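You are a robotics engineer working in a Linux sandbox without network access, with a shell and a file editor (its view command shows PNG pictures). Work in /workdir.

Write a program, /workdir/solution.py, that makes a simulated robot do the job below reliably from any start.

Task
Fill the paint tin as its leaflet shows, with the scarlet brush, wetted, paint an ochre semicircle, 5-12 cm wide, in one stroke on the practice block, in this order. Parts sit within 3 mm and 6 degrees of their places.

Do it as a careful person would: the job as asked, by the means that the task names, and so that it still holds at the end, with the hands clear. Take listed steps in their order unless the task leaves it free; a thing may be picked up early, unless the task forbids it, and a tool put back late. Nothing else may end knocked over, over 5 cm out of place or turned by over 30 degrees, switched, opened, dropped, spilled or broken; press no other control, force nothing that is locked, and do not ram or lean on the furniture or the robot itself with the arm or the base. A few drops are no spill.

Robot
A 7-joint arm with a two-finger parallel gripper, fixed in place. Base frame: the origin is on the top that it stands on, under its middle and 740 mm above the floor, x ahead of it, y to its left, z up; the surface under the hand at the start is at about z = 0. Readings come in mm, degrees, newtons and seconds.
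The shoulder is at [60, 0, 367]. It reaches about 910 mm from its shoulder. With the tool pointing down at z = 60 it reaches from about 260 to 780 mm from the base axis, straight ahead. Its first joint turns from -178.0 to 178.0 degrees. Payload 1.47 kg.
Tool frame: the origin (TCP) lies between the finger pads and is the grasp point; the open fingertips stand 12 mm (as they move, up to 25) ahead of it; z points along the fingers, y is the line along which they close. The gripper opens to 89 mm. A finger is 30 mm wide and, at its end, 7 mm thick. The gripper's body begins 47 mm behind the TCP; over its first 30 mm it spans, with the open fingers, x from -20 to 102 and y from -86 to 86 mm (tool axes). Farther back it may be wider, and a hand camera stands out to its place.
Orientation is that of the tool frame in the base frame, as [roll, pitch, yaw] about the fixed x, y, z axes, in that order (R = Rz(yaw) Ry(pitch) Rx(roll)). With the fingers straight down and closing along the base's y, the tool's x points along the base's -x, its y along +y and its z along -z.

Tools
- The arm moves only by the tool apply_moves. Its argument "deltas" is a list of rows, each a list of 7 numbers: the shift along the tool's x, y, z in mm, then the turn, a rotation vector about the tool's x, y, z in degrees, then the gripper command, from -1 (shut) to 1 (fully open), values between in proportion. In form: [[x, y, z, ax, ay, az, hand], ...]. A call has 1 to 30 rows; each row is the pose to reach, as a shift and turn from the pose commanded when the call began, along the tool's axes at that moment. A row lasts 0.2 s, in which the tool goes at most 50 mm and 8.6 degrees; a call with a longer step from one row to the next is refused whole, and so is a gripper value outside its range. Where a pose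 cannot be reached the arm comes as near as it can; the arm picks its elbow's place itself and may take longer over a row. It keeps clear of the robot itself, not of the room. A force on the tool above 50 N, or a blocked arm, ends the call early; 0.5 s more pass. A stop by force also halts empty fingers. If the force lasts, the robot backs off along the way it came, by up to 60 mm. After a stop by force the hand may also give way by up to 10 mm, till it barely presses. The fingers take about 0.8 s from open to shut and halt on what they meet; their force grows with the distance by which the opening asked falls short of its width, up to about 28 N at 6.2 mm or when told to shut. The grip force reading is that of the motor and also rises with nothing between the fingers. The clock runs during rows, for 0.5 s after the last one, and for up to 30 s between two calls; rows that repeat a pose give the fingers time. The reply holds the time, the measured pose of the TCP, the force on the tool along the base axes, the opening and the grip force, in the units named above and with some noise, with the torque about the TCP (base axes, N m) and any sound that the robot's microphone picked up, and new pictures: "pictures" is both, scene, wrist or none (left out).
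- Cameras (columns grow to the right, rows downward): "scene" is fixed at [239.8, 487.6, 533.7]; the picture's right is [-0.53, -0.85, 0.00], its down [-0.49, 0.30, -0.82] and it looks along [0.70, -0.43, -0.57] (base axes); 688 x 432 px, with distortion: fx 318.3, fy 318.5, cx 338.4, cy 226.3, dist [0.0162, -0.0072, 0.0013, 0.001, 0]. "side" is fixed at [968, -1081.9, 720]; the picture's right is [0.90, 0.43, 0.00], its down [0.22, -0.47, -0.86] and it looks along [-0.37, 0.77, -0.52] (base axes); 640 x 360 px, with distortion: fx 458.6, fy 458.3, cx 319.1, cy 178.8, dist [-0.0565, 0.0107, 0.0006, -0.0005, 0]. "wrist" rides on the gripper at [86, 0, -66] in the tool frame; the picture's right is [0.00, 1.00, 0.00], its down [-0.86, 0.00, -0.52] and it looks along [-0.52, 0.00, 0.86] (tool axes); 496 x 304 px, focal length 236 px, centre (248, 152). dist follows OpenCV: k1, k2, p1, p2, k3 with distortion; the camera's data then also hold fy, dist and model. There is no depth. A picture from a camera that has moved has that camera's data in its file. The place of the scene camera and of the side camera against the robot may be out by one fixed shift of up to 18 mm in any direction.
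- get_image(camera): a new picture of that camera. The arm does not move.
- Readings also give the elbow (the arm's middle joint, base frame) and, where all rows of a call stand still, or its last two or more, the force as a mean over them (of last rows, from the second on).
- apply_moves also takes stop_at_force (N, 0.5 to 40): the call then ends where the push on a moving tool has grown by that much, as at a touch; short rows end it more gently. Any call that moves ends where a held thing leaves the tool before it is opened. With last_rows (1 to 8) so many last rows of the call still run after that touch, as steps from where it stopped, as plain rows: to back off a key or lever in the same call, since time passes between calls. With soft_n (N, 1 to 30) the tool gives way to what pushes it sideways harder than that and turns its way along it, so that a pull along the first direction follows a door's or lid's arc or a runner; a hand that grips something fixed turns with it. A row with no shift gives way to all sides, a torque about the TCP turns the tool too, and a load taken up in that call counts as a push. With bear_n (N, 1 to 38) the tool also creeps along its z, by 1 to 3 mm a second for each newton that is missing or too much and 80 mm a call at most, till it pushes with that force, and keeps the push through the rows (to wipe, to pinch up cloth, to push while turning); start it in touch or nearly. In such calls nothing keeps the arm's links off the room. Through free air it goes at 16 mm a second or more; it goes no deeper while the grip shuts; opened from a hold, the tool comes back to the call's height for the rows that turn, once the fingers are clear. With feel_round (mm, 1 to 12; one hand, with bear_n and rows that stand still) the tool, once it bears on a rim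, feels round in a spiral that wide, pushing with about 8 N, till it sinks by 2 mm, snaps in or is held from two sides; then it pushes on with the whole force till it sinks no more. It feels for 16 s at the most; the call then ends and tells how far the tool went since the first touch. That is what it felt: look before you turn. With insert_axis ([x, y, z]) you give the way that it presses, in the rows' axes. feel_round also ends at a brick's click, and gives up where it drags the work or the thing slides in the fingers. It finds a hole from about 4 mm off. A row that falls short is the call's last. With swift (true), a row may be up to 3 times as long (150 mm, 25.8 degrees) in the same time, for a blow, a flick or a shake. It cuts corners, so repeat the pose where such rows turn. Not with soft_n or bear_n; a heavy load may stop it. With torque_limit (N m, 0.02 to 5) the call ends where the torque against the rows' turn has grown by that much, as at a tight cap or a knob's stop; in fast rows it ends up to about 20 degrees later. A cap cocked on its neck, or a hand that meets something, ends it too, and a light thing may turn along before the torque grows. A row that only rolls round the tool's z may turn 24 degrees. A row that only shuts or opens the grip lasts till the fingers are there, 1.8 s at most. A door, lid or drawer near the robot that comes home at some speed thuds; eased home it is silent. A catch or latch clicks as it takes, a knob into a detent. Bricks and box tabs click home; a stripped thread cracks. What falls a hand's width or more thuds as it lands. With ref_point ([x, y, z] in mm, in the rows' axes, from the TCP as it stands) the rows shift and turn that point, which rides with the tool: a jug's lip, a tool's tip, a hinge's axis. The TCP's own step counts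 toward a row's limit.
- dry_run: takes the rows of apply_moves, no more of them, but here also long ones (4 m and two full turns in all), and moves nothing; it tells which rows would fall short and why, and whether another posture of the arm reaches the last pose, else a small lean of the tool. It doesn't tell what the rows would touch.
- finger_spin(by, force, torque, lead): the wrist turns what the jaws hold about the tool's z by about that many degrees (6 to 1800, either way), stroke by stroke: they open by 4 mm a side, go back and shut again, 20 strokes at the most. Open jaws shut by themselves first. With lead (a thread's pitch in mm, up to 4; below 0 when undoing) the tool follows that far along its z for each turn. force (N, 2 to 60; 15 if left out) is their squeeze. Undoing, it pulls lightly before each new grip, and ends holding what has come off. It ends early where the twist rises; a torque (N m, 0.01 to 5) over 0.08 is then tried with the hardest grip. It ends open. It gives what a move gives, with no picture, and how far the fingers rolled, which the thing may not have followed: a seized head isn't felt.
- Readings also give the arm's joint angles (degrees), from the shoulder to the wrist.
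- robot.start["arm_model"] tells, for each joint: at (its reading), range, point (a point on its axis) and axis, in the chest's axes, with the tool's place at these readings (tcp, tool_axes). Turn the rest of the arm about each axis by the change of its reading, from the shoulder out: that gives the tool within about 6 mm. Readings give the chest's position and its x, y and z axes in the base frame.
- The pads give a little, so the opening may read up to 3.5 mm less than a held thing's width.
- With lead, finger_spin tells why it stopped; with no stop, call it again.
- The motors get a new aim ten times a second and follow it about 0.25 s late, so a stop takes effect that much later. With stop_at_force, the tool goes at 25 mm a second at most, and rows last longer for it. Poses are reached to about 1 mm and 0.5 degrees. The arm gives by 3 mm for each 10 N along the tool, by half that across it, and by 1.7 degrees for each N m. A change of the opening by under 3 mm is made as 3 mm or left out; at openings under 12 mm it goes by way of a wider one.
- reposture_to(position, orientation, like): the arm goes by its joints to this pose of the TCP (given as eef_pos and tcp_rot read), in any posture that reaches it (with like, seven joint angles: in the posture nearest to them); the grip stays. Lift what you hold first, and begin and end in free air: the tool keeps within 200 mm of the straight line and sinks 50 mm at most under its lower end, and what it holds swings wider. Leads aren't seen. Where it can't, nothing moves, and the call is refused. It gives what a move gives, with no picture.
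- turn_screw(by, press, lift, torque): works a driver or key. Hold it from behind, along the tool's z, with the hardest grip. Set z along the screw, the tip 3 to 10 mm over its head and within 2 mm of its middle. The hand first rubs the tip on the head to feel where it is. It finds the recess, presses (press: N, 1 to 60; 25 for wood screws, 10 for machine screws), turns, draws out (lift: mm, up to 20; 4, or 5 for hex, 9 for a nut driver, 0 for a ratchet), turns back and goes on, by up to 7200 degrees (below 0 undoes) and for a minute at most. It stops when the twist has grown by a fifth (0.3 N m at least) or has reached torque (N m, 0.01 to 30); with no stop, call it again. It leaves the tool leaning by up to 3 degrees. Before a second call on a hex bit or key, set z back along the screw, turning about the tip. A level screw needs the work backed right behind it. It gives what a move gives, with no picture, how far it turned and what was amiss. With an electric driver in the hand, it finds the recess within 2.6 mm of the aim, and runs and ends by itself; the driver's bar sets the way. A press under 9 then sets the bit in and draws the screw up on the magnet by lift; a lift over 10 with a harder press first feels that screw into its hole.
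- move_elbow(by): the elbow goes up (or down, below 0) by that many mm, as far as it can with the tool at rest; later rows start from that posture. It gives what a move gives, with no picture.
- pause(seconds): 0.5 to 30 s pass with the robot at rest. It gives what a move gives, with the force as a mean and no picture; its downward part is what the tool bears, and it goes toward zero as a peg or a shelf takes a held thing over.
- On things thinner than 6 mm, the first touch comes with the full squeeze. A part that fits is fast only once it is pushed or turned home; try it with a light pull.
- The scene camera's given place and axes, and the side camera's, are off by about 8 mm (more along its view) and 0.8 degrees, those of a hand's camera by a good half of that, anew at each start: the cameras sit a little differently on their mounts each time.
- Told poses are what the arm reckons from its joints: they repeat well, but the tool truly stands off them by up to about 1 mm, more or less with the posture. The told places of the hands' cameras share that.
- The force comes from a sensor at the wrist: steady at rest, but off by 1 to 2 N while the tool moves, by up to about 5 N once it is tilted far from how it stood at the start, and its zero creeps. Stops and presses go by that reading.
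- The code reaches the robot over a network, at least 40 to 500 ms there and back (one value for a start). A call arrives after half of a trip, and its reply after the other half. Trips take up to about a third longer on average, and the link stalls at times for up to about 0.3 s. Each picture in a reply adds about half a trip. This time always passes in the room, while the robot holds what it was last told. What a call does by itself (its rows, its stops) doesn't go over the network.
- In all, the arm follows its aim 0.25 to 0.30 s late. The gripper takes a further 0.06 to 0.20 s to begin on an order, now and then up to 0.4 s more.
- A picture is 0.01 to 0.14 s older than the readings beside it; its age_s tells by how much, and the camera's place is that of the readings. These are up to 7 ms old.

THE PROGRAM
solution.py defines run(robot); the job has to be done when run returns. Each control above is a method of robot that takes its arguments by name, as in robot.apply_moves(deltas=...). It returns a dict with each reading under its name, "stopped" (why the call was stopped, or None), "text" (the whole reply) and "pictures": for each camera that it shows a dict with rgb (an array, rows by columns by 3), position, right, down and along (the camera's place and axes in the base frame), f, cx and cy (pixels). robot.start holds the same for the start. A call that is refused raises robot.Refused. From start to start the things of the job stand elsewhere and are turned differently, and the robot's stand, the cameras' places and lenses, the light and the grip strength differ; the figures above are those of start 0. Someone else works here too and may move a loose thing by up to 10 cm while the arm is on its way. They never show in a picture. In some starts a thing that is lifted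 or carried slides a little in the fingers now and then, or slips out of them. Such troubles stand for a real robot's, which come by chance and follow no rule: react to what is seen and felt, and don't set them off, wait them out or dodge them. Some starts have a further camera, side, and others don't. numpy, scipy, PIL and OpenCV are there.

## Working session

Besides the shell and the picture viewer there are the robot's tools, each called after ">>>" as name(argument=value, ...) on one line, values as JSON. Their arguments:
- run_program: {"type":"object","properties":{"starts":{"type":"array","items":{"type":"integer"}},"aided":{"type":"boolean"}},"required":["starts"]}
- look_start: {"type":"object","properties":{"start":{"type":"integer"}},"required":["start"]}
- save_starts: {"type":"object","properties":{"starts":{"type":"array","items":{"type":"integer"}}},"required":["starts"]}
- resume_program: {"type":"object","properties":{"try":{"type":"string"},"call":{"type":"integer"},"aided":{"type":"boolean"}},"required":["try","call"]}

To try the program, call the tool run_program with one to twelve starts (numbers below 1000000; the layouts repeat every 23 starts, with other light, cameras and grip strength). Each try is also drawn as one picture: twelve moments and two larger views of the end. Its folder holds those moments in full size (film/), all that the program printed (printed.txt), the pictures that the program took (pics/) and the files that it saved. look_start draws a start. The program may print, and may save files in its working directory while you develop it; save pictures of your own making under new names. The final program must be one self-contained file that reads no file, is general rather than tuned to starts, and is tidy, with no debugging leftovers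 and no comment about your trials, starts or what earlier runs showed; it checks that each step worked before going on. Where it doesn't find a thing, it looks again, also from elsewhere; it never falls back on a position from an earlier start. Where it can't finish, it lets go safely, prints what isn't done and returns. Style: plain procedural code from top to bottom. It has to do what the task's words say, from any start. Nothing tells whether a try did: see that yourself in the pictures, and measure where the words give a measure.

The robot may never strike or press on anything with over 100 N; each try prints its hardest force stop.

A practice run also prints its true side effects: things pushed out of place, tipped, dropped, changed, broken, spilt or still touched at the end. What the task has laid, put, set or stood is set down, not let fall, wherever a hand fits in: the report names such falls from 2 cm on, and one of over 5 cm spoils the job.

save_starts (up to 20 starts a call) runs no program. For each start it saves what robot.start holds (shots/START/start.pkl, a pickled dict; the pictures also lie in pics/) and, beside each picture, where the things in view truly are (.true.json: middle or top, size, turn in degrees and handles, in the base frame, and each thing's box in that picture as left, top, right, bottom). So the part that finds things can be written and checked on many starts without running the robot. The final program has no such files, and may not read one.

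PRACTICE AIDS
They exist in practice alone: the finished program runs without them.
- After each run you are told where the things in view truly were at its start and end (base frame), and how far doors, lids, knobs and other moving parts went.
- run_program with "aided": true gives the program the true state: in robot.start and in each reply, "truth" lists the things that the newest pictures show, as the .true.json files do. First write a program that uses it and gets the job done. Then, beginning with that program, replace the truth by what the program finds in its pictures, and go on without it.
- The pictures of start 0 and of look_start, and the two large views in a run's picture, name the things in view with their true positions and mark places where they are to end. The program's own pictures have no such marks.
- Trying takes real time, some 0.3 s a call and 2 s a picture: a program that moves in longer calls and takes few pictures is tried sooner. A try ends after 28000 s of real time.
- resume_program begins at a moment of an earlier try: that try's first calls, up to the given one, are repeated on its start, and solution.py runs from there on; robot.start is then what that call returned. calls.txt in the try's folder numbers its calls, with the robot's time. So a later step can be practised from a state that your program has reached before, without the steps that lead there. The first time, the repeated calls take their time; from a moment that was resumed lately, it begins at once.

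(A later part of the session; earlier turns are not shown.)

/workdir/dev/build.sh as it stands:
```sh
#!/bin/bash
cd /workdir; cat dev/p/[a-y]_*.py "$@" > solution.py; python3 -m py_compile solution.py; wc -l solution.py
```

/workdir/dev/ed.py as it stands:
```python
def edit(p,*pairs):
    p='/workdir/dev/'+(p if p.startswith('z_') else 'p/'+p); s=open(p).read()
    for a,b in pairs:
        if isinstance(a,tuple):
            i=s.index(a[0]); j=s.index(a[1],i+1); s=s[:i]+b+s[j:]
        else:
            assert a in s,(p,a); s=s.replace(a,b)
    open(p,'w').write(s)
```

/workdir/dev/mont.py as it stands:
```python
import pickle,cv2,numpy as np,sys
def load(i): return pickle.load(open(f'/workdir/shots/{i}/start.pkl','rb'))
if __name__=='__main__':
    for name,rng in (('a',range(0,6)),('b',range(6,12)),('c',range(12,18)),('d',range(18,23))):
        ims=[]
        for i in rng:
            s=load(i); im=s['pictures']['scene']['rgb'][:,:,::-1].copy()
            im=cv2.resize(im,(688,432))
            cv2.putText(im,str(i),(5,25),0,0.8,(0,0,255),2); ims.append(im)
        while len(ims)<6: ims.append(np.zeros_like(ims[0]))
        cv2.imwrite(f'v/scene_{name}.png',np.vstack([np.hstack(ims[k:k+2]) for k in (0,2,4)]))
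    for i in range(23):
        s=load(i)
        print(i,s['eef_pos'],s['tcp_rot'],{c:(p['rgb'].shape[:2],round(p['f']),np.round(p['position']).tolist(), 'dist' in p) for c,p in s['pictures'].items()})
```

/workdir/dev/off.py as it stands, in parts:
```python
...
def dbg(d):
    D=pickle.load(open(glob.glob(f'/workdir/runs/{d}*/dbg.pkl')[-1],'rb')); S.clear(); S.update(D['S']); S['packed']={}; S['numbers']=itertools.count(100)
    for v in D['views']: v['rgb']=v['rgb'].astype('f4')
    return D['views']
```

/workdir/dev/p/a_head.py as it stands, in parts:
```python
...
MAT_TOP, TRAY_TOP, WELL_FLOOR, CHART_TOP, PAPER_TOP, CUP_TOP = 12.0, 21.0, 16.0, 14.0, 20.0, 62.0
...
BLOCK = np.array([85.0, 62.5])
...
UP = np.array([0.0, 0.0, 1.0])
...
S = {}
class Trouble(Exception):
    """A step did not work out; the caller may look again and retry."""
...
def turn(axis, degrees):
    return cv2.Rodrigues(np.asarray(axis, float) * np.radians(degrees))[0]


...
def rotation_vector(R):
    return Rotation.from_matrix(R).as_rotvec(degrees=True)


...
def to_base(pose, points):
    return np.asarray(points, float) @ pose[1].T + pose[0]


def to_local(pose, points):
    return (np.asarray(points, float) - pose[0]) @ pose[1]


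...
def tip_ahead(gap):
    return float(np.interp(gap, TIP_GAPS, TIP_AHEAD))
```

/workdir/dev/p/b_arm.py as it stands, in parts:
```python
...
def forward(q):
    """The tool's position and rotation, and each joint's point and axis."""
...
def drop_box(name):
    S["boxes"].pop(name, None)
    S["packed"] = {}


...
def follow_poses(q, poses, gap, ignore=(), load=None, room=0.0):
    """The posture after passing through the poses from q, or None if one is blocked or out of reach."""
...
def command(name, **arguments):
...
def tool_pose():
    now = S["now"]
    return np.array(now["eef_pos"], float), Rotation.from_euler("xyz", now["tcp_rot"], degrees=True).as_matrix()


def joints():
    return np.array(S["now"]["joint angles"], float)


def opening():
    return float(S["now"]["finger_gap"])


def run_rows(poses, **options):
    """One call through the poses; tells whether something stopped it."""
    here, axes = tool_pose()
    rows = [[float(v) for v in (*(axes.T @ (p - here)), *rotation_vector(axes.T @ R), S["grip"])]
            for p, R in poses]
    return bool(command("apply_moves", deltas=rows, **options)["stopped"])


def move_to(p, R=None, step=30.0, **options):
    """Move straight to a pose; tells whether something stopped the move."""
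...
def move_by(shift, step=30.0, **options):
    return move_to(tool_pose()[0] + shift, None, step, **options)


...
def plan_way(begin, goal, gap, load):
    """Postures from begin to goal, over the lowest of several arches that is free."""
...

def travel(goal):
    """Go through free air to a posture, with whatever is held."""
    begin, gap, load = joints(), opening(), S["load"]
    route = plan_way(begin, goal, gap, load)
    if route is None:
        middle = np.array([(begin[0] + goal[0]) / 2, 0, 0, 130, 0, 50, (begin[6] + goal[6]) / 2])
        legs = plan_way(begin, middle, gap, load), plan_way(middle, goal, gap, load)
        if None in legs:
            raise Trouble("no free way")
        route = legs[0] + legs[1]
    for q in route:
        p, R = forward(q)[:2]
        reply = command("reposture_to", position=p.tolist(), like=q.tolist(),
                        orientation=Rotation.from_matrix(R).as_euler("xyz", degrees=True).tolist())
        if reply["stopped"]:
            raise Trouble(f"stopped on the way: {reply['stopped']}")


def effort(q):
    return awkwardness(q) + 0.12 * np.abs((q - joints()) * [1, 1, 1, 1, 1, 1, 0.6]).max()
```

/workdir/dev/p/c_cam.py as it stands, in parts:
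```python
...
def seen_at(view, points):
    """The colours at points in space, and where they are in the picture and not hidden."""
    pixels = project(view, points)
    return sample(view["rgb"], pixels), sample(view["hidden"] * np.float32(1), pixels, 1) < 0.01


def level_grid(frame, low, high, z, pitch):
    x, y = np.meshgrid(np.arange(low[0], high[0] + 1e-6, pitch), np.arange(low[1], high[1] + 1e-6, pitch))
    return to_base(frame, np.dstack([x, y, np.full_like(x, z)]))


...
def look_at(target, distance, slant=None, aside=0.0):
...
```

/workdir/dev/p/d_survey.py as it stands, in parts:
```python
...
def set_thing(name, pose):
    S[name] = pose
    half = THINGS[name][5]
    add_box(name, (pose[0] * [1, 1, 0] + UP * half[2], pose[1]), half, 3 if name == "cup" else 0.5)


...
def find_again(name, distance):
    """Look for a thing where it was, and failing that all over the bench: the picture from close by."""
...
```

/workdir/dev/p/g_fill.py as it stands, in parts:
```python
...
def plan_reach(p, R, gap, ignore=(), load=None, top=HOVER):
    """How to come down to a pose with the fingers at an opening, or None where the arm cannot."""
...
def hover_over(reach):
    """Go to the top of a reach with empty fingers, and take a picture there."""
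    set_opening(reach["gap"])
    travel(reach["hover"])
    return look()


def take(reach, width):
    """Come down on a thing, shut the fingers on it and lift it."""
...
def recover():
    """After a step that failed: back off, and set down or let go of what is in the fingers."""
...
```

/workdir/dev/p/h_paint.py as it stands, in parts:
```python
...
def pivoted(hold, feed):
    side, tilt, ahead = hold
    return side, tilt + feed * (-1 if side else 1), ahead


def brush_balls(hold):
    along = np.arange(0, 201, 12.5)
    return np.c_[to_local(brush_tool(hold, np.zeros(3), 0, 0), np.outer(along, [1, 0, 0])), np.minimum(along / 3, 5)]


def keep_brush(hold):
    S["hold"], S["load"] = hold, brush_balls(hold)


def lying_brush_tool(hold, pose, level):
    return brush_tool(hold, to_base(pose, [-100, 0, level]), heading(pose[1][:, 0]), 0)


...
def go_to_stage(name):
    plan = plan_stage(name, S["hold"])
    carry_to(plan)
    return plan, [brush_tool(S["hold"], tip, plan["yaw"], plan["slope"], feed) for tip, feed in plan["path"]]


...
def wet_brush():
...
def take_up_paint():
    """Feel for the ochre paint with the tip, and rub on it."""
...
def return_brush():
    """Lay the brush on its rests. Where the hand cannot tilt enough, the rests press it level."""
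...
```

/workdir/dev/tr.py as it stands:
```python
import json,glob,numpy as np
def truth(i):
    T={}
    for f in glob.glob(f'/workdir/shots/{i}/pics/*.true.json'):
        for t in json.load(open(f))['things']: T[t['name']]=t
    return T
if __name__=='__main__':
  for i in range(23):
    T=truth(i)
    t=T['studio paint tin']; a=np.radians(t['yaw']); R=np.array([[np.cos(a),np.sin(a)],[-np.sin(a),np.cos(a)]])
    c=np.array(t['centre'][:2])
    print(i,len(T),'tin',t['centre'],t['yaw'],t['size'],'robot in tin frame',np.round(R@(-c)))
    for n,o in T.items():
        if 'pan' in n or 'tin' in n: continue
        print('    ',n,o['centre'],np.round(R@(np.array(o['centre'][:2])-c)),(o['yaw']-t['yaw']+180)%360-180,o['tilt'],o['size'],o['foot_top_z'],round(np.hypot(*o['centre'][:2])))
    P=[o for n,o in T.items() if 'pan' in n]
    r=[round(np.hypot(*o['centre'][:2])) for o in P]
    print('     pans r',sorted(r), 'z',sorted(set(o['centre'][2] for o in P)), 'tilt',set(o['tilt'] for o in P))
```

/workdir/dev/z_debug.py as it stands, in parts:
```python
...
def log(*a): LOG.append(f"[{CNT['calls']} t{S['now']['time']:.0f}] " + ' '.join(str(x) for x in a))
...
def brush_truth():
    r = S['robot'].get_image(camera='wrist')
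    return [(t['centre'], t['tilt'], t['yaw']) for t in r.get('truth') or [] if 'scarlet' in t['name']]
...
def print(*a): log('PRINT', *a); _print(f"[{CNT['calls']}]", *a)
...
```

View /workdir/v/a.png

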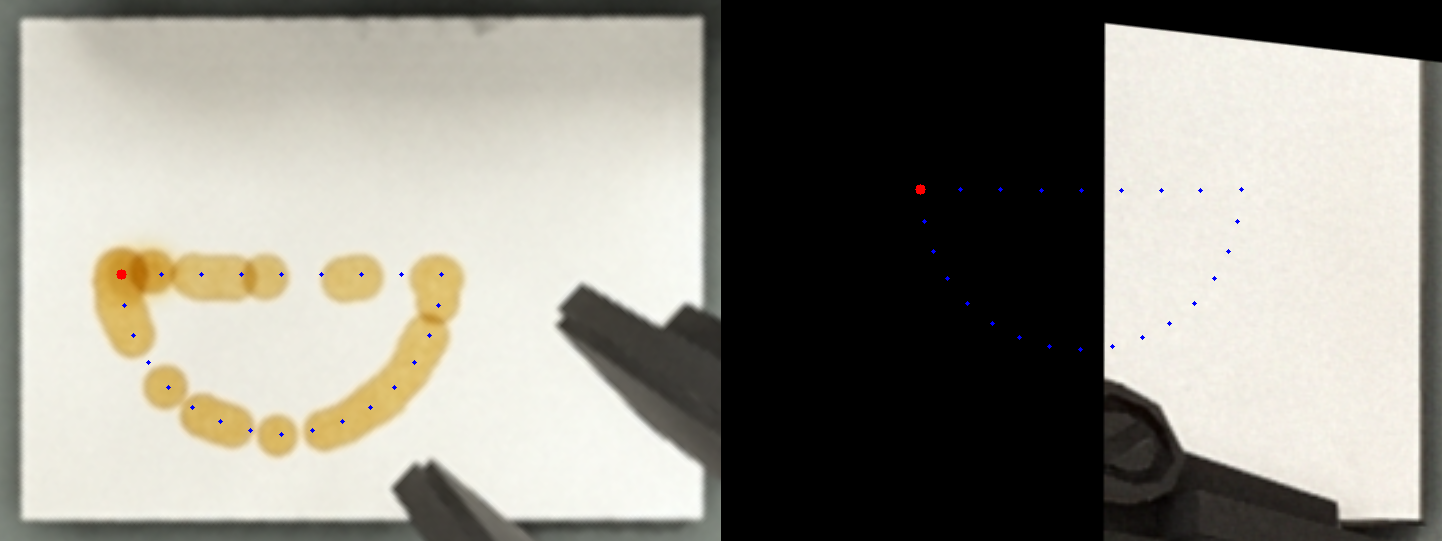

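```bash
cd /workdir && sed -n 1,115p dev/p/c_cam.py; grep -n "" runs/014_start9/calls.txt | sed -n 88,98p; grep -n "" runs/014_start12/calls.txt | sed -n 88,100p
```

```text
# ---------------------------------------------------------------- cameras

def make_view(picture):
    axes = Rotation.from_matrix(np.c_[picture["right"], picture["down"], picture["along"]]).as_matrix()
    rgb = np.asarray(picture["rgb"], np.uint8)
    focal = np.array([picture["f"], picture.get("fy", picture["f"])], float)
    centre = np.array([picture["cx"], picture["cy"]], float) - 0.5
    if picture.get("dist") is not None:
        lens = np.array([[focal[0], 0, centre[0]], [0, focal[1], centre[1]], [0, 0, 1]])
        rgb = cv2.undistort(rgb, lens, np.array(picture["dist"], float))
    told = np.array(picture["position"], float), axes
    return {"rgb": rgb.astype(np.float32), "told": told, "pose": told, "focal": focal, "centre": centre,
            "hidden": np.zeros(rgb.shape[:2], np.uint8)}


def mounted(told, mount):
    return to_base(told, mount[:3]), told[1] @ turn(mount[3:], 1)


def hand_view(picture, tool, gap):
    """A wrist picture with the camera's true place, and a mask of what the fingers hide."""
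    view = make_view(picture)
    view["pose"] = mounted(view["told"], S["mount"])
    tip, half = tip_ahead(gap), gap / 2
    parts = [grid_points((-15, 15), (half, half + 7), (tip, tip - 16)),
             grid_points((-15, 15), (half, half + 13), (tip - 16, tip - 45)),
             np.r_[grid_points((-18, 18), (half - 1, half + 18), (tip - 37, tip - 60)),
                   grid_points((-10, 10), (half * 0.72 + 56,), (tip - 70,))]]
    for part, side in itertools.product(parts, (1, -1)):
        outline = project(view, to_base(tool, part * [1, side, 1]))
        cv2.fillConvexPoly(view["hidden"], cv2.convexHull(np.round(outline).astype(np.int32)), 1)
    reach = 5 if S["mount"].any() else 29
    view["hidden"] = cv2.dilate(view["hidden"], np.ones((reach, reach), np.uint8))
    return view


def look():
    reply = command("apply_moves", deltas=[[0, 0, 0, 0, 0, 0, S["grip"]]], pictures="wrist")
    return {**hand_view(reply["pictures"]["wrist"], tool_pose(), opening()), "posture": joints()}


def project(view, points, pose=None):
    local = to_local(pose or view["pose"], points)
    return local[..., :2] / np.maximum(local[..., 2:], 1.0) * view["focal"] + view["centre"]


def sight_line(view, pixel):
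    flat = (np.asarray(pixel, float) - view["centre"]) / view["focal"]
    return np.concatenate([flat, np.ones_like(flat[..., :1])], axis=-1) @ view["pose"][1].T


def on_level(view, pixel, z):
    origin, line = view["pose"][0], sight_line(view, pixel)
    return origin + line * (z - origin[2]) / line[..., 2:]


def sample(image, pixels, outside=0):
    """An image's values at pixel positions (an array of any shape whose last axis is column, row)."""
    flat = pixels.reshape(-1, 2).astype(np.float32)
    count = len(flat)
    flat = np.r_[flat, np.zeros((-count % 1024, 2), np.float32)].reshape(-1, 1024, 2)
    values = cv2.remap(image, flat, None, cv2.INTER_LINEAR, borderValue=(outside,) * 4)
    return values.reshape(-1, *image.shape[2:])[:count].reshape(pixels.shape[:-1] + image.shape[2:])


def seen_at(view, points):
    """The colours at points in space, and where they are in the picture and not hidden."""
    pixels = project(view, points)
    return sample(view["rgb"], pixels), sample(view["hidden"] * np.float32(1), pixels, 1) < 0.01


def level_grid(frame, low, high, z, pitch):
    x, y = np.meshgrid(np.arange(low[0], high[0] + 1e-6, pitch), np.arange(low[1], high[1] + 1e-6, pitch))
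    return to_base(frame, np.dstack([x, y, np.full_like(x, z)]))


def look_posture(target, distance, slant=None, aside=0.0):
    """A posture that has the target in the clear part of the picture, seen along about the given direction."""
    slant = -UP if slant is None else unit(slant)
    outward = heading(target - S["shoulder"])
    options = []
    for yaw, tilt in itertools.product(range(-180, 180, 20), (-30, -15, 0, 15, 30, 45, 60)):
        R = hand_down(outward + yaw, tilt)
        line = R @ CAMERA_AXES @ unit([0, -0.08 + aside, 1])
        off = np.degrees(np.arccos(np.clip(line @ slant, -1, 1)))
        options.append((off + 0.15 * abs(tilt), target - distance * line - R @ CAMERA_AT, R))
    best = (np.inf, None)
    for cost, p, R in sorted(options, key=lambda option: option[0]):
        if cost > best[0] - 3:
            break
        q = posture_for(p, R, opening(), load=S["load"], room=12)
        if q is not None and not stand_hides(p + R @ CAMERA_AT, target):
            best = min(best, (cost + 0.35 * effort(q), q), key=lambda option: option[0])
    return best[1]


def stand_hides(eye, points, margin=8.0):
    """Where the robot's own stand lies between the eye and the points."""
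    hidden = np.zeros(np.shape(points)[:-1], bool)
    for name in ("stand", "foot", "column"):
        centre, _, half, _ = S["boxes"][name]
        ends = np.array([centre + side * (half + margin) - points for side in (-1, 1)]) / (eye - points + 1e-9)
        hidden |= np.maximum(ends.min(axis=0).max(axis=-1), 0) < np.minimum(ends.max(axis=0).min(axis=-1), 1)
    return hidden


def look_at(target, distance, slant=None, aside=0.0):
    for farther in (0, 40, 90, 160):
        q = look_posture(np.asarray(target, float), distance + farther, slant, aside)
        if q is not None:
            travel(q)
            return look()
    raise Trouble("no place to look from")


88:88 210.4 s reposture_to
89:89 211.5 s apply_moves
90:90 213.5 s apply_moves
91:91 215.8 s apply_moves
92:92 217.8 s apply_moves
93:93 219.5 s apply_moves
94:94 221.5 s reposture_to
95:95 223.9 s reposture_to
96:96 226.3 s reposture_to
97:97 227.6 s reposture_to
98:98 228.9 s apply_moves
88:88 181.4 s apply_moves
89:89 183.9 s apply_moves
90:90 185.6 s apply_moves
91:91 187.2 s apply_moves
92:92 190.2 s reposture_to
93:93 192.6 s reposture_to
94:94 195.6 s apply_moves
95:95 199.0 s apply_moves
96:96 200.6 s apply_moves
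97:97 203.5 s reposture_to
98:98 205.4 s reposture_to
99:99 206.7 s apply_moves
100:100 209.9 s apply_moves
```

```bash
cd /workdir && cat > dev/z_res.py <<'E'

def restore(robot, d, hold):
    D = pickle.load(open(f'/workdir/runs/{d}/dbg.pkl', 'rb')); S.clear(); S.update(D['S'])
    S.update({'robot': robot, 'now': robot.start, 'packed': {}, 'numbers': itertools.count(100), 'grip': -1.0, 'held': 'brush', 'width': 9.6, 'way out': None})
    drop_box('brush'); keep_brush(hold)
def show_block():
    v = look_at(S['block'][0] + UP * 20, 200)
    g = level_grid(S['block'], -BLOCK, BLOCK, PAPER_TOP, 0.33)
    cv2.imwrite('blk.png', seen_at(v, g)[0][:, :, ::-1])
E
cat > dev/z_e.py <<'E'

def _run(robot):
    restore(robot, '014_start9', (180, 10, 20.21))
    wet_brush(); take_up_paint()
    plan, poses = go_to_stage("stroke")
    move_to(poses[0][0] + 7 * UP, poses[0][1], 10)
    f0 = np.array(command('pause', seconds=1)['wrist_force'])
    for k, (p, R) in enumerate(poses):
        run_rows([(p, R)])
        a, A = tool_pose()
        tip = to_base((a, A), to_local((p, R), plan['path'][k][0]))
        f1 = np.array(S['now']['wrist_force']) - f0
        f2 = np.array(command('pause', seconds=1)['wrist_force']) - f0
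        log(k, 'err', a - p, rotation_vector(A @ R.T), 'tip dz', round(tip[2] - 20, 2), 'F', f1, f2, 'T', np.round(S['now']['ft_torque'], 2).tolist())
    keep_brush(pivoted(S["hold"], 20)); move_by(UP * 26); S['way out'] = None
    log('free', np.array(command('pause', seconds=1)['wrist_force']) - f0, np.round(S['now']['ft_torque'], 2).tolist())
    show_block()
E
dev/build.sh dev/z_debug.py dev/z_res.py dev/z_e.py
```

```text
2035 solution.py
```

>>> resume_program(try="014_start9", call=93)

```text
start 9: the program ran to its end; ended at 362 s after 81 calls; force stops 0; side effects: none; picture: runs/015_start9/film.png
truly, at the start (base frame, mm): studio paint tin middle [230.0, 310.0, 17.0], turned -90.0 degrees; lemon yellow whole pan middle [154.0, 492.0, 18.0], turned -86.0 degrees; yellow ochre whole pan middle [205.0, 689.0, 18.0], turned -49.0 degrees; orange whole pan middle [452.0, 306.0, 18.0], turned -17.0 degrees; cadmium red whole pan middle [343.0, 601.0, 18.0], turned -24.0 degrees; rose whole pan middle [131.0, 641.0, 12.0], turned -126.0 degrees; violet whole pan middle [251.0, 442.0, 18.0], turned -94.0 degrees; cobalt blue whole pan middle [301.0, 680.0, 18.0], turned -172.0 degrees; turquoise whole pan middle [86.0, 504.0, 6.0], turned -45.0 degrees; sap green whole pan middle [219.0, 524.0, 18.0], turned -83.0 degrees; burnt umber whole pan middle [256.0, 672.0, 18.0], turned 4.0 degrees; lamp black whole pan middle [245.0, 608.0, 18.0], turned -112.0 degrees; chinese white whole pan middle [429.0, 519.0, 18.0], turned -16.0 degrees; travel brush tube middle [381.0, 510.0, 24.0], turned -90.0 degrees; scarlet brush middle [320.0, 35.0, 27.0], turned 90.0 degrees; practice block middle [220.0, 105.0, 16.0], turned -90.0 degrees
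truly, at the end (base frame, mm): studio paint tin middle [230.0, 310.0, 17.0], turned -90.0 degrees; lemon yellow whole pan middle [154.0, 492.0, 18.0], turned -86.0 degrees; yellow ochre whole pan middle [266.0, 346.0, 22.0], turned -90.0 degrees; orange whole pan middle [452.0, 306.0, 18.0], turned -17.0 degrees; cadmium red whole pan middle [343.0, 601.0, 18.0], turned -24.0 degrees; rose whole pan middle [131.0, 641.0, 12.0], turned -127.0 degrees; violet whole pan middle [251.0, 442.0, 18.0], turned -94.0 degrees; cobalt blue whole pan middle [301.0, 680.0, 18.0], turned -172.0 degrees; turquoise whole pan middle [86.0, 504.0, 6.0], turned -45.0 degrees; sap green whole pan middle [219.0, 524.0, 18.0], turned -83.0 degrees; burnt umber whole pan middle [256.0, 672.0, 18.0], turned 4.0 degrees; lamp black whole pan middle [245.0, 608.0, 18.0], turned -112.0 degrees; chinese white whole pan middle [429.0, 519.0, 18.0], turned -16.0 degrees; travel brush tube middle [381.0, 510.0, 24.0], turned -90.0 degrees; scarlet brush middle [229.0, 100.0, 111.0], turned 153.0 degrees; practice block middle [220.0, 105.0, 16.0], turned -90.0 degrees
[ WARN:0@348.288] global loadsave.cpp:1063 imwrite_ Unsupported depth image for selected encoder is fallbacked to CV_8U.
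real 207 cpu 3 calls 81 looks 1
```

```bash
cd /workdir && cat runs/015_start9/log.txt
```

```text
[4 t228] stage dip 200 50 1 [ 25.  15.   0. 126.   4.  79.   4.] (180, 10, 20.21)
[6 t232]   down err(tool) [-0.1  0.6 -0.8] rot [ 0.3  0.2 -0.1] 
[10 t242] stage rub 240 40 0 [ 59.  18.  -0. 128.  -0.  65.  -0.] (180, 10, 20.21)
[12 t248]   down err(tool) [-4.3 -0.3 -6.6] rot [ 0.1  0.1 -0. ] stopped
[12 t248] touch -1.17 [1.6, 0.0, -0.1] 9.6
[13 t254] rows False [2.1, -0.2, 0.3] [-0.3 -0.5  0.3]
[16 t260] stage stroke 280 40 11 [ 53.  -5.   0. 164. -33.  53. -19.] (180, np.float64(3.398947403267356), 20.21)
[20 t266] 0 err [ 0.2 -0.2 -0.7] [ 0.  -0.2  0.1] tip dz -0.69 F [0.1 0.1 1.5] [0.  0.  0.2] T [0.02, 0.23, -0.14]
[22 t269] 1 err [-0.5 -0.3  0.8] [-0.1  0.1 -0.2] tip dz 0.64 F [ 0.2 -0.1  0.1] [ 0.3 -0.1  0.2] T [0.05, 0.26, -0.19]
[24 t272] 2 err [0.9 0.3 0. ] [ 0.  -0.2 -0.1] tip dz 0.01 F [0.2 0.1 0.2] [0.2 0.  0.2] T [0.02, 0.24, -0.18]
[26 t275] 3 err [-0.5 -0.2 -0.7] [ 0.1  0.2 -0. ] tip dz -0.61 F [-0.3  0.1  1.3] [-0.1  0.3  1. ] T [0.09, 0.21, -0.17]
[28 t278] 4 err [ 0.7 -0.   0.6] [-0.2 -0.1 -0. ] tip dz 0.37 F [0.1 0.2 0.1] [0.1 0.3 0.1] T [-0.02, 0.22, -0.19]
[30 t282] 5 err [-0.4  0.2 -0.6] [0.1 0.2 0.1] tip dz -0.39 F [-0.1  0.3  0. ] [0.  0.1 0.7] T [0.04, 0.21, -0.19]
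[32 t285] 6 err [-0.2 -0.4  0.4] [-0.2 -0.  -0.4] tip dz 0.08 F [ 0.2  0.  -0.1] [0.3 0.  0.3] T [0.04, 0.23, -0.21]
[34 t288] 7 err [-0.5 -0.  -0.3] [0.1 0.2 0.1] tip dz -0.07 F [-0.1  0.   0.1] [0.1 0.1 0.2] T [0.01, 0.21, -0.19]
[36 t291] 8 err [ 0.4 -0.3  0.1] [ 0.3 -0.1  0.2] tip dz 0.41 F [ 0.4 -0.4  1.4] [0.6 0.1 0.7] T [0.05, 0.23, -0.24]
[38 t294] 9 err [-0.8  0.6  0.3] [-0.2 -0.2 -0.1] tip dz -0.03 F [0.3 0.  1.1] [ 0.2 -0.1  1.3] T [0.04, 0.25, -0.22]
[40 t297] 10 err [ 0.  -0.7  0.4] [0.  0.1 0. ] tip dz 0.39 F [0.5 0.1 0.3] [0.4 0.  0.5] T [0.04, 0.26, -0.23]
[42 t300] 11 err [ 0.2 -0.8  0.1] [0.2 0.2 0.1] tip dz 0.4 F [0.2 0.2 0.3] [0.3 0.2 0.2] T [0.01, 0.24, -0.22]
[44 t303] 12 err [-0.1  0.2 -0.8] [ 0.1 -0.3 -0.2] tip dz -0.77 F [0.3 0.  0.7] [0.3 0.  0.4] T [0.05, 0.23, -0.23]
[46 t306] 13 err [-0.7 -0.4  0.5] [-0.2  0.4  0.1] tip dz 0.38 F [ 0.5 -0.1 -0.2] [0.5 0.  0. ] T [0.02, 0.23, -0.25]
[48 t310] 14 err [ 0.2  0.4 -0.5] [ 0.4 -0.3 -0. ] tip dz -0.17 F [0.4 0.3 0.2] [0.5 0.3 0.2] T [0.0, 0.23, -0.25]
[50 t313] 15 err [-0.2  0.   0.6] [ 0.1  0.  -0.1] tip dz 0.67 F [0.2 0.4 0.6] [0.3 0.4 0.4] T [0.02, 0.24, -0.25]
[52 t316] 16 err [ 0.2 -0.4 -0.4] [-0.4 -0.2  0.5] tip dz -0.85 F [ 0.9 -0.2  1.2] [ 0.5 -0.2  0.8] T [0.07, 0.26, -0.25]
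[54 t319] 17 err [-0.4 -0.3  0.5] [-0.1  0.  -0.4] tip dz 0.39 F [0.4 0.5 0.1] [0.5 0.5 0.1] T [-0.02, 0.23, -0.27]
[56 t322] 18 err [-0.2  0.6 -0.7] [ 0.2 -0.   0.1] tip dz -0.48 F [0.6 0.7 0.4] [0.6 0.3 0.2] T [0.01, 0.24, -0.28]
[58 t325] 19 err [ 0.6  0.7 -0.1] [0.1 0.2 0.1] tip dz 0.1 F [0.6 0.  0.3] [0.7 0.1 0.3] T [0.05, 0.23, -0.28]
[60 t328] 20 err [-0.5 -0.5  0.5] [-0.  -0.2  0. ] tip dz 0.45 F [0.4 0.  0.5] [0.5 0.  0.5] T [0.07, 0.22, -0.26]
[62 t331] 21 err [ 0.9  0.2 -0.4] [-0.1  0.  -0.1] tip dz -0.46 F [0.2 0.3 0.1] [0.3 0.3 0.2] T [0.02, 0.18, -0.25]
[64 t334] 22 err [-0.5  0.8 -0.3] [-0.2 -0.2 -0.2] tip dz -0.61 F [0.4 0.2 0.2] [0.5 0.1 0.3] T [0.04, 0.21, -0.28]
[66 t337] 23 err [ 0.  -0.2 -0.3] [-0.1  0.  -0.1] tip dz -0.38 F [0.5 0.  0.6] [ 0.4 -0.2  0.7] T [0.1, 0.2, -0.26]
[68 t340] 24 err [-0.4 -0.2  0.8] [-0.   0.3  0.3] tip dz 0.82 F [0.5 0.1 0.4] [0.5 0.1 0.4] T [0.05, 0.2, -0.28]
[70 t343] 25 err [ 0.  -0.2 -0.1] [ 0.1 -0.  -0.3] tip dz 0.03 F [0.2 0.  0.5] [0.3 0.1 0.3] T [0.04, 0.18, -0.26]
[72 t346] 26 err [-0.1  0.9 -0.1] [ 0.1 -0.3 -0.1] tip dz -0.09 F [0.6 0.3 0.2] [0.5 0.2 0.2] T [0.03, 0.18, -0.28]
[74 t350] 27 err [0.2 0.  0.1] [-0.1  0.  -0.1] tip dz -0.01 F [0.4 0.1 1.2] [0.6 0.  0.7] T [0.07, 0.21, -0.29]
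[76 t353] free [0.5 0.3 0.2] [0.01, 0.18, -0.29]
```

View /workdir/runs/015_start9/blk.png

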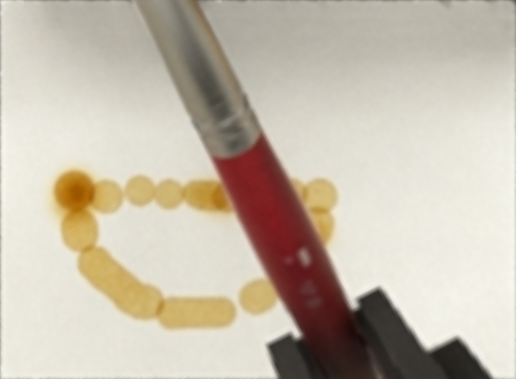

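```bash
cd /workdir && ls dev runs; cat dev/e6.py dev/e7.py | head -90; grep -n -i -A12 "brush" dev/e5.py | tail -50; cat runs/009*/printed.txt runs/010*/printed.txt | cut -c1-170 | head -70
```

```text
dev:
build.sh
cal.py
cal1.pkl
cols.pkl
crops.py
e1.py
e2.py
e3.py
e4.py
e5.py
e6.py
e7.py
ed.py
fake.py
geo.py
kin.py
lib0.py
mont.py
off.py
p
rect.py
show.py
t1.py
t10.py
t11.py
t12.py
t13.py
t14.py
t15.py
t16.py
t17.py
t18.py
t19.py
t2.py
t20.py
t3.py
t4.py
t5.py
t6.py
t7.py
t8.py
t9.py
tr.py
tr2.py
z_debug.py
z_e.py
z_paint.py
z_res.py

runs:
003_start1
004_start1
005_start1
006_start1
007_start0
008_start0
009_start0
010_start0
011_start2
012_start12
012_start14
012_start16
012_start18
012_start20
012_start22
012_start4
012_start6
013_start16
014_start12
014_start9
015_start9
def G(gap): return gap/44.5-1
def run(robot):
    init(robot); S['g']=-1; np.set_printoptions(suppress=True,precision=2,linewidth=150)
    W=lambda x,y,z:np.array([501,-149,0])+Rz(-45)@[x,y,z]
    tip=np.array([-94.9,0.9,-32.8]); p,R=pose(); R=down(135)@Ry(70)
    def tipgo(pt,**k): return go(np.array(pt)-R@tip,R,**k)
    def tz(): p,Q=pose(); return (p+Q@tip)[2]
    def f(s): r=call('pause',seconds=0.5); print(s,round(tz(),2),r['wrist_force'],r['ft_torque'])
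    tipgo(W(140,-50,30)); f('free')
    for z in (24,22,21,20,19,18,17,16,15,14,15,16,17,18,19,20,22):
        tipgo(W(140,-50,z),hold=2); f(z)
    for k,z in enumerate((19,18,17,16)):
        x=160+k*16
        tipgo(W(x,-50,28)); tipgo(W(x,-50,z),step=3); f('down'); r=tipgo(W(x,30,z),step=5); print(r['wrist_force']); f(f'line{z}'); tipgo(W(x,30,28))
    for k,b in enumerate((1,2)):
        x=235+k*20
        tipgo(W(x,-50,28)); tipgo(W(x,-50,20),step=3)
        d=R.T@Rz(-45)@[0,80,0]
        try:
            r=call('apply_moves',deltas=[[0,0,0,0,0,0,-1]]*5+[[*(float(v) for v in d*i/20),0,0,0,-1] for i in range(1,21)],bear_n=b,insert_axis=[float(v) for v in R.T@[0,0,-1]])
            print(r['text'][-200:]); f(f'bear{b}')
        except robot.Refused as e: print(e)
        p,_=pose(); go(p+[0,0,15],R)
    tipgo(W(205,0,100)); go(W(200,-10,170),down(135)@Ry(-10)); snap('e0');  go(W(200,20,170),down(135)@Ry(-10)); snap('e1')
def G(gap): return gap/44.5-1
def touch(maxd,f=3,n=None,**k):
    p,R=pose(); d=R.T@np.array([0,0,-1.]); n=n or int(min(30,maxd/0.7))
    return call('apply_moves',deltas=[[*(float(x) for x in d*maxd*(i+1)/n),0,0,0,S['g']] for i in range(n)],stop_at_force=f,**k)
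def grip(gap):
    S['g']=G(gap); return call('apply_moves',deltas=[[0,0,0,0,0,0,S['g']]]*2)
def tr(name):
    r=S['robot'].get_image(camera='wrist')
    return [t for t in r['truth'] if name in t['name']][0]
def info(s):
    r=S['last']; print(s,r['eef_pos'],r['wrist_force'],r['finger_gap'],r['grasp_force'],r.get('sound'),r['text'].split('chest axes')[-1][55:])
def pick_R(yaws,*ps):
    for y in yaws:
        if all(best_ik(p,down(y)) is not None for p in ps): return down(y)

def rel(ds,**k):
    R=pose()[1]; return call('apply_moves',deltas=[[*(float(v) for v in R.T@np.array(d,float)),0,0,0,S['g']] for d in ds],**k)
def run(robot):
    start(robot)
    tt={t['name']:t for t in robot.start['truth']}
    tin=tt['studio paint tin']; TY=tin['yaw']; W=lambda x,y,z:np.array([*tin['centre'][:2],0])+Rz(TY)@[x,y,z]; D=lambda x,y,z:Rz(TY)@[x,y,z]
    t=tt['sap green whole pan']; c=np.array(t['centre'],float); c[2]=23
    R=pick_R((t['yaw'],t['yaw']+180),c+[0,0,20],c+[0,0,70])
    rep(c+[0,0,90],R); grip(44); go(c+[0,0,40],R); go(c+[0,0,20],R,step=10); grip(0); go(c+[0,0,90],R)
    R=down(TY+180); p=W(-35.7,36,52); rep(p+[0,0,40],R); go(p+[0,0,3],R); touch(12,4); info('down'); grip(36); go(p+[0,0,40],R)
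    g=W(284,90,27); R=down(TY+180)@Ry(30)
    rep(g+[0,0,110],R); grip(40); go(g-R@[0,0,60],R); go(g-R@[0,0,20],R,step=10); grip(0); snap('b1'); go(g-R@[0,0,20]+[0,0,60],R); snap('b2')
    p0,R0=pose(); tip=R0.T@(W(175,90,25.5)+[0,0,60]-p0); Rg=R0; pg=p0
    def tipgo(pt,R,**k): go(np.array(pt)-R@tip,R,**k)
    def tz(): p,Q=pose(); return (p+Q@tip)[2]
    def f(s): r=call('pause',seconds=0.5); print(s,round(tz(),2),r['wrist_force'])
    R=down(TY+180-20)@Ry(80)
    tipgo(W(146,140,130),R); tipgo(W(146,140,80),R); tipgo(W(146,140,26),R,step=10); f('dip'); tipgo(W(146,140,130),R,step=20)
    R=down(TY+180)@Ry(70)
    tipgo(W(-35.7,36,130),R); tipgo(W(-35.7,36,33),R); f('above'); touch(14,1.5,n=30); f('pan'); snap('b3')
    rel([D(0,0,-1.2)]*2); f('pre')
    rel([D(0,6*np.sin(i*np.pi/5),0) for i in range(1,31)]); f('rubbed'); snap('b4')
    tipgo(W(-35.7,36,100),R); tipgo(W(140,-50,100),R)
    for k,dz in enumerate((0.7,1.2,1.7,2.5,4)):
        x=140+k*28
        tipgo(W(x,-50,30),R); tipgo(W(x,-50,23),R); f('above'); touch(12,1.5,n=30); 
        rel([D(0,0,-dz)]+[D(0,3*i,-dz) for i in range(1,29)]); f(f'line{dz}'); rel([D(0,0,10)]*2)
    snap('b5'); tipgo(W(205,0,100),R); go(W(200,-10,170),down(135)@Ry(-10)); snap('e0');  go(W(200,20,170),down(135)@Ry(-10)); snap('e1')
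28:    t=tt['travel brush tube']; c=np.array(t['centre'],float); R=down(TY+180)
29-    rep(c+[0,0,90],R); grip(30); snap('u0'); go(c+[0,0,23],R,step=15); grip(0); info('tube'); go(c+[0,0,80],R); snap('u1')
30-    p=W(0,-46.5,21+25); rep(p+[0,0,50],R); go(p+[0,0,8],R); snap('u2'); touch(12,3); info('down'); grip(15); go(p+[0,0,50],R); print(tr('tube')); snap('u3')
31:    # brush
32-    g=W(284,90,27); R=down(TY+180)@Ry(30)
33:    rep(g+[0,0,110],R); grip(40); snap('b0'); go(g-R@[0,0,60],R); go(g-R@[0,0,20],R,step=10); info('brush'); grip(0); info('shut'); snap('b1'); go(g-R@[0,0,20]+[0,0,60],R); snap('b2'); print(tr('scarlet'))
34-    print(S['last']['joint angles'])
35-    p0,R0=pose(); tip=R0.T@(W(175,90,25.5)+[0,0,60]-p0); print('tip',tip); Rg=R0; pg=p0
36-    def att(pt,inc,yaws):
37-        best=None
38-        for y in yaws:
39-            R=down(TY+180+y)@Ry(30+inc); q=best_ik(pt-R@tip,R)
40-            if q is None: continue
41-            P=fk(q)[2]; print(y,q,P[5])
42-            if P[5][2]>100 and best is None: best=R
43-        return best
44-    def tipgo(pt,R,**k): go(np.array(pt)-R@tip,R,**k)
45-    R=att(W(150,140,30),50,(0,-20,-40,20,-60,-80))
free 29.74 [2.4, 0.4, -0.4] [-0.07, 0.08, -0.29]
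24 24.43 [2.3, 1.0, -0.6] [-0.12, 0.06, -0.34]
22 21.54 [2.7, 1.2, -0.7] [-0.14, 0.07, -0.4]
21 21.33 [2.3, 1.1, -0.3] [-0.1, 0.09, -0.35]
20 19.74 [2.1, 0.6, -0.8] [-0.12, 0.03, -0.29]
19 18.89 [2.4, 1.2, -0.8] [-0.15, 0.05, -0.37]
18 18.23 [2.7, 1.1, -0.9] [-0.16, 0.05, -0.41]
17 17.34 [2.1, 0.8, -1.2] [-0.18, -0.01, -0.31]
16 16.85 [2.8, 2.0, 2.5] [0.05, 0.13, -0.43]
15 16.05 [3.2, 1.2, 2.7] [0.01, 0.12, -0.41]
14 14.33 [4.1, 0.6, 3.2] [-0.03, 0.07, -0.43]
15 14.13 [3.6, 0.8, 3.3] [-0.04, 0.12, -0.43]
16 14.13 [1.6, 1.3, 0.0] [-0.1, 0.09, -0.31]
17 17.43 [2.4, 1.5, -0.8] [-0.17, 0.04, -0.4]
18 17.33 [2.2, 1.4, -0.9] [-0.18, 0.02, -0.38]
19 19.43 [2.2, 1.0, -1.1] [-0.18, 0.0, -0.34]
20 19.83 [2.0, 1.0, -0.9] [-0.15, 0.01, -0.31]
22 22.39 [2.4, 1.0, -1.2] [-0.19, 0.0, -0.36]
down 19.13 [2.5, 1.2, -0.7] [-0.14, 0.06, -0.38]
[1.7, 1.0, -0.6]
line19 18.63 [1.7, 0.8, -0.7] [-0.12, 0.02, -0.27]
down 18.13 [2.2, 1.1, -0.7] [-0.14, 0.04, -0.35]
[2.1, 1.1, -1.1]
line18 17.35 [1.9, 0.9, -1.2] [-0.18, -0.03, -0.3]
down 16.85 [2.3, 1.7, -1.1] [-0.21, 0.01, -0.41]
[2.0, 1.5, -0.7]
line17 16.74 [2.0, 1.5, -0.7] [-0.17, 0.02, -0.37]
down 15.85 [2.8, 1.2, -1.2] [-0.19, 0.03, -0.41]
[2.1, 1.3, -1.1]
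line16 15.9 [2.0, 1.3, -1.2] [-0.2, -0.02, -0.35]
-44.6, -14.7]
elbow: [349.9, -69.1, 369.1]
joints allow a turn about the tool's z of: [270.0, -320.0]
chest position: [0.0, -0.2, 366.9]
chest axes: [[1.0, 0.0, 0.0], [0.0, 1.0, 0.0], [0.0, 0.0, 1.0]]
bear1 7.17 [2.1, 0.5, 0.7] [-0.12, 0.13, -0.31]
-40.2, -16.3]
elbow: [348.0, -68.1, 338.0]
joints allow a turn about the tool's z of: [270.0, -330.0]
chest position: [0.0, -0.2, 366.9]
chest axes: [[1.0, 0.0, 0.0], [0.0, 1.0, 0.0], [0.0, 0.0, 1.0]]
bear2 -3.27 [2.3, 1.1, -0.6] [-0.16, 0.05, -0.36]
STOP stopped in row 17: the force on the tool changed by as much as was asked; the commanded pose now lies on the row's line, as far along as the tool got
down [500.8, -98.5, 45.4] [0.3, -0.2, 0.4] 0.0 22.5 None topped in row 17: the force on the tool changed by as much as was asked; the commanded pose now lies on the row's
dip 25.81 [2.7, 0.9, -0.5]
above 33.19 [2.7, 0.7, -0.8]
pan 19.19 [2.3, 1.0, -0.9]
pre 18.09 [2.5, 1.1, -0.6]
rubbed 18.39 [2.5, 0.7, -0.7]
above 23.54 [2.5, 0.9, -0.4]
STOP stopped in row 16: the force on the tool changed by as much as was asked; the commanded pose now lies on the row's line, as far along as the tool got
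line0.7 16.84 [2.5, 0.5, -0.7]
above 23.67 [2.6, 0.8, -0.8]
STOP stopped in row 19: the force on the tool changed by as much as was asked; the commanded pose now lies on the row's line, as far along as the tool got
line1.2 15.47 [2.7, 0.9, -0.3]
above 23.12 [3.0, 1.0, -0.3]
STOP stopped in row 22: the force on the tool changed by as much as was asked; the commanded pose now lies on the row's line, as far along as the tool got
line1.7 13.52 [2.3, 1.0, -0.5]
above 22.33 [2.8, 0.8, -0.5]
STOP stopped in row 27: the force on the tool changed by as much as was asked; the commanded pose now lies on the row's line, as far along as the tool got
line2.5 9.83 [2.6, 0.8, -1.0]
above 23.28 [2.7, 1.1, -0.3]
line4 7.28 [2.5, 1.1, -0.6]
```

```bash
cd /workdir
cat > dev/z_e.py <<'E'

def rel(shift, n=2, **k):
    R = tool_pose()[1]
    return command('apply_moves', deltas=[[*(float(v) for v in R.T @ shift * min(1, (i + 1) / max(1, n - 1))), 0, 0, 0, S['grip']] for i in range(n)], **k)
def _run(robot):
    global BRUSH_REACH
    restore(robot, '014_start9', (180, 10, 20.21)); S['held'] = S['load'] = None; S['grip'] = opening() / 44.5 - 1
    set_thing('brush', S['brush home'])
    for BRUSH_REACH, side, tilt, depth in ((109, 180, 10, 5), (109, 180, 10, 10), (94, 180, 10, 10), (124, 180, 10, 10), (109, 180, 30, 5)):
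        hold = side, tilt, tip_ahead(10) - depth
        find_again('brush', 200)
        plan = plan_reach(*lying_brush_tool(hold, S["brush"], 27), 30, ("brush", "rest -31", "rest 49"), brush_balls(hold))
        hover_over(plan); drop_box('brush'); take(plan, 9.5); S['held'] = 'brush'; keep_brush(hold)
        plan, poses = go_to_stage('stroke')
        move_to(poses[0][0] + 3 * UP, poses[0][1], 10)
        f0 = np.array(command('pause', seconds=0.5)['wrist_force']); out = []
        for k in range(9):
            r = rel(-UP * 1.5, 3)
            out.append((round(float(tool_pose()[0][2] - poses[0][0][2]), 1), round(r['wrist_force'][2] - f0[2], 1)))
        out.append(round(command('pause', seconds=3)['wrist_force'][2] - f0[2], 1))
        log('RES', BRUSH_REACH, tilt, depth, opening(), out)
        keep_brush(pivoted(hold, 10.5 / 1.45)); move_by(UP * 36); S['way out'] = None
        log('truth', brush_truth(), plan['slope'])
        for n in ("rest -31", "rest 49"): drop_box(n)
        return_brush()
E
dev/build.sh dev/z_debug.py dev/z_res.py dev/z_e.py
```

```text
2043 solution.py
```

>>> resume_program(try="014_start9", call=86, aided=true)

```text
start 9: the program ran to its end; ended at 259 s after 38 calls; force stops 0; side effects: none; picture: runs/016_start9/film.png
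truly, at the start (base frame, mm): studio paint tin middle [230.0, 310.0, 17.0], turned -90.0 degrees; lemon yellow whole pan middle [154.0, 492.0, 18.0], turned -86.0 degrees; yellow ochre whole pan middle [205.0, 689.0, 18.0], turned -49.0 degrees; orange whole pan middle [452.0, 306.0, 18.0], turned -17.0 degrees; cadmium red whole pan middle [343.0, 601.0, 18.0], turned -24.0 degrees; rose whole pan middle [131.0, 641.0, 12.0], turned -126.0 degrees; violet whole pan middle [251.0, 442.0, 18.0], turned -94.0 degrees; cobalt blue whole pan middle [301.0, 680.0, 18.0], turned -172.0 degrees; turquoise whole pan middle [86.0, 504.0, 6.0], turned -45.0 degrees; sap green whole pan middle [219.0, 524.0, 18.0], turned -83.0 degrees; burnt umber whole pan middle [256.0, 672.0, 18.0], turned 4.0 degrees; lamp black whole pan middle [245.0, 608.0, 18.0], turned -112.0 degrees; chinese white whole pan middle [429.0, 519.0, 18.0], turned -16.0 degrees; travel brush tube middle [381.0, 510.0, 24.0], turned -90.0 degrees; scarlet brush middle [320.0, 35.0, 27.0], turned 90.0 degrees; practice block middle [220.0, 105.0, 16.0], turned -90.0 degrees
truly, at the end (base frame, mm): studio paint tin middle [230.0, 310.0, 17.0], turned -90.0 degrees; lemon yellow whole pan middle [154.0, 492.0, 18.0], turned -86.0 degrees; yellow ochre whole pan middle [266.0, 345.0, 22.0], turned -90.0 degrees; orange whole pan middle [452.0, 306.0, 18.0], turned -17.0 degrees; cadmium red whole pan middle [343.0, 601.0, 18.0], turned -24.0 degrees; rose whole pan middle [131.0, 641.0, 12.0], turned -126.0 degrees; violet whole pan middle [251.0, 442.0, 18.0], turned -94.0 degrees; cobalt blue whole pan middle [301.0, 680.0, 18.0], turned -172.0 degrees; turquoise whole pan middle [86.0, 504.0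, 6.0], turned -45.0 degrees; sap green whole pan middle [219.0, 524.0, 18.0], turned -83.0 degrees; burnt umber whole pan middle [256.0, 672.0, 18.0], turned 4.0 degrees; lamp black whole pan middle [245.0, 608.0, 18.0], turned -112.0 degrees; chinese white whole pan middle [429.0, 519.0, 18.0], turned -16.0 degrees; travel brush tube middle [381.0, 510.0, 24.0], turned -90.0 degrees; scarlet brush middle [320.0, 33.0, 27.0], turned 89.0 degrees; practice block middle [220.0, 105.0, 16.0], turned -90.0 degrees
ile "solution.py", line 2005, in run
    try: _run(robot)
         ~~~~^^^^^^^
  File "solution.py", line 2031, in _run
    hover_over(plan); drop_box('brush'); take(plan, 9.5); S['held'] = 'brush'; keep_brush(hold)
    ~~~~~~~~~~^^^^^^
  File "solution.py", line 1275, in hover_over
    travel(reach["hover"])
    ~~~~~~^^^^^^^^^^^^^^^^
  File "solution.py", line 1960, in g
    try: r = f(*a, **k)
             ~^^^^^^^^^
  File "solution.py", line 377, in travel
    reply = command("reposture_to", position=p.tolist(), like=q.tolist(),
                    orientation=Rotation.from_matrix(R).as_euler("xyz", degrees=True).tolist())
  File "solution.py", line 1960, in g
    try: r = f(*a, **k)
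             ~^^^^^^^^^
  File "solution.py", line 282, in command
    raise Trouble(f"{name} was refused: {refusal}")
<run_path>.Trouble: reposture_to was refused: it found no way there; nothing moved

real 70 cpu 3 calls 36 looks 3
```

```bash
cd /workdir && cat runs/016_start9/log.txt | cut -c1-260; tail -5 runs/016_start9/calls.txt; cat > dev/t21.py <<'E'
exec(open('/workdir/dev/off.py').read())
V=dbg('016_start9'); q0=V[-1]['posture']; print(q0, forward(q0)[0])
hold=180,10,tip_ahead(10)-10
plan = plan_reach(*lying_brush_tool(hold, S["brush"], 27), 30, ("brush", "rest -31", "rest 49"), brush_balls(hold))
print(plan['hover'])
for q in plan_way(q0,plan['hover'],30,None): print(q, forward(q)[0])
print(S['arm']['range'].T)
E
python3 dev/t21.py
```

```text
[2 t194] found brush [274.1  89.3  -0.3] -89.9 v0 | scarlet brush d[ 0.5  0.1 27. ] tilt 91 yaw 90.0
[7 t203]   down err(tool) [-0.6 -0.3  1. ] rot [-0.2  0.4  0. ] 
[9 t207] took 9.6 27.5
[11 t212] stage stroke 280 40 13 [ 47. -12.   1. 168. -31.  48. -25.] (180, 10, 20.21)
[23 t233] RES 109 10 5 9.6 [(1.0, np.float64(-0.1)), (-0.3, np.float64(-0.4)), (-1.8, np.float64(0.5)), (-3.1, np.float64(1.9)), (-4.4, np.float64(2.0)), (-5.6, np.float64(1.7)), (-7.8, np.float64(0.6)), (-8.9, np.float64(0.7)), (-10.7, np.float64(0.7)), np.fl
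[24 t234] truth [([235.0, 89.0, 110.0], 58, -80.0)] 40
[29 t246]   down err(tool) [-0.4  0.2 -2.1] rot [ 0.   0.2 -0.3] stopped
[29 t246] touch 0.61 [0.4, -0.6, -0.6] 9.6
[33 t253] found brush [276.6  89.3  -0.3] -89.9 v2 | scarlet brush d[ 0.5  0.6 27. ] tilt 91 yaw 89.0
[36 t258] command TROUBLE reposture_to was refused: it found no way there; nothing moved
[36 t258] travel TROUBLE reposture_to was refused: it found no way there; nothing moved
119 251.8 s reposture_to
120 252.9 s apply_moves
121 255.4 s apply_moves
122 256.7 s reposture_to
123 258.5 s reposture_to
[ -19.9   -3.7   -2.2  162.1   44.7   42.  -148.2] [317.   -21.17 126.92]
[-70.76  13.85  58.45 169.38 -20.19   5.9  -82.82]
[ -20.59   -8.71   -2.53  162.55   40.6    45.48 -143.93] [317.   -21.17 146.92]
[ -47.96   -9.98   33.18  165.88   21.43   38.18 -121.22] [279.33 -48.62 120.07]
[-99.55  13.4   87.96 170.31 -17.93  11.78 -83.89] [319.56  20.79  93.24]
[-70.76  13.85  58.45 169.38 -20.19   5.9  -82.82] [319.56  20.79  73.23]
[[-175. -116. -175.   -3. -175.  -95. -175.]
 [ 175.  118.  175.  181.  175.  178.  175.]]
```

```bash
cd /workdir && cat > /tmp/e.py <<'E'
exec(open('/workdir/dev/ed.py').read())
edit('b_arm.py',
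(("    for q in route:\n        p, R = forward(q)[:2]\n        reply", "def effort"), '''    for q in route:
        if swing_to(q, gap, load):
            raise Trouble("something stopped the arm on its way")


'''),
('def travel(goal):', '''def swing_to(q, gap, load):
    """Go by the joints to a posture, or if that is refused, straight to its pose; tells whether it was stopped."""
    p, R = forward(q)[:2]
    try:
        return bool(command("reposture_to", position=p.tolist(), like=q.tolist(),
                            orientation=Rotation.from_matrix(R).as_euler("xyz", degrees=True).tolist())["stopped"])
    except Trouble:
        here, axes = tool_pose()
        spin = rotation_vector(axes.T @ R)
        way = [(here + (p - here) * t, axes @ turn(spin, t)) for t in np.linspace(0.1, 1, 10)]
        if follow_poses(joints(), way, gap, (), load) is None:
            raise
        return move_to(p, R, 20)


def travel(goal):'''))
E
python3 /tmp/e.py
cat > dev/z_e.py <<'E'

def rel(shift, n=2, **k):
    R = tool_pose()[1]
    return command('apply_moves', deltas=[[*(float(v) for v in R.T @ shift * min(1, (i + 1) / max(1, n - 1))), 0, 0, 0, S['grip']] for i in range(n)], **k)
def _run(robot):
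    global BRUSH_REACH
    restore(robot, '014_start9', (180, 10, 20.21)); S['held'] = S['load'] = None; S['grip'] = opening() / 44.5 - 1
    set_thing('brush', S['brush home'])
    for n in ("rest -31", "rest 49"): drop_box(n)
    for BRUSH_REACH, side, tilt, depth in ((109, 180, 30, 5), (109, 180, 15, 9.5), (94, 180, 20, 5), (94, 180, 15, 9.5), (124, 180, 20, 5)):
      try:
        hold = side, tilt, tip_ahead(10) - depth
        find_again('brush', 200)
        plan = plan_reach(*lying_brush_tool(hold, S["brush"], 27), 30, ("brush",), brush_balls(hold))
        hover_over(plan); drop_box('brush'); take(plan, 9.5); S['held'] = 'brush'; keep_brush(hold)
        plan, poses = go_to_stage('stroke')
        move_to(poses[0][0] + 3 * UP, poses[0][1], 10)
        f0 = np.array(command('pause', seconds=0.5)['wrist_force']); out = []
        for k in range(13):
            r = rel(-UP * 2.5, 4)
            out.append(f"{r['wrist_force'][2] - f0[2]:.1f}")
        out.append(f"{command('pause', seconds=3)['wrist_force'][2] - f0[2]:.1f}")
        log('RES', BRUSH_REACH, tilt, depth, opening(), *out)
        s = np.degrees(np.arcsin(np.sin(np.radians(plan['slope'])) - 29.5 / BRUSH_REACH))
        keep_brush(pivoted(hold, plan['slope'] - s)); move_by(UP * 56); S['way out'] = None
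        log('truth', brush_truth(), plan['slope'], s)
        return_brush()
      except Trouble as e: log('X', e); recover()
E
dev/build.sh dev/z_debug.py dev/z_res.py dev/z_e.py
```

```text
2058 solution.py
```

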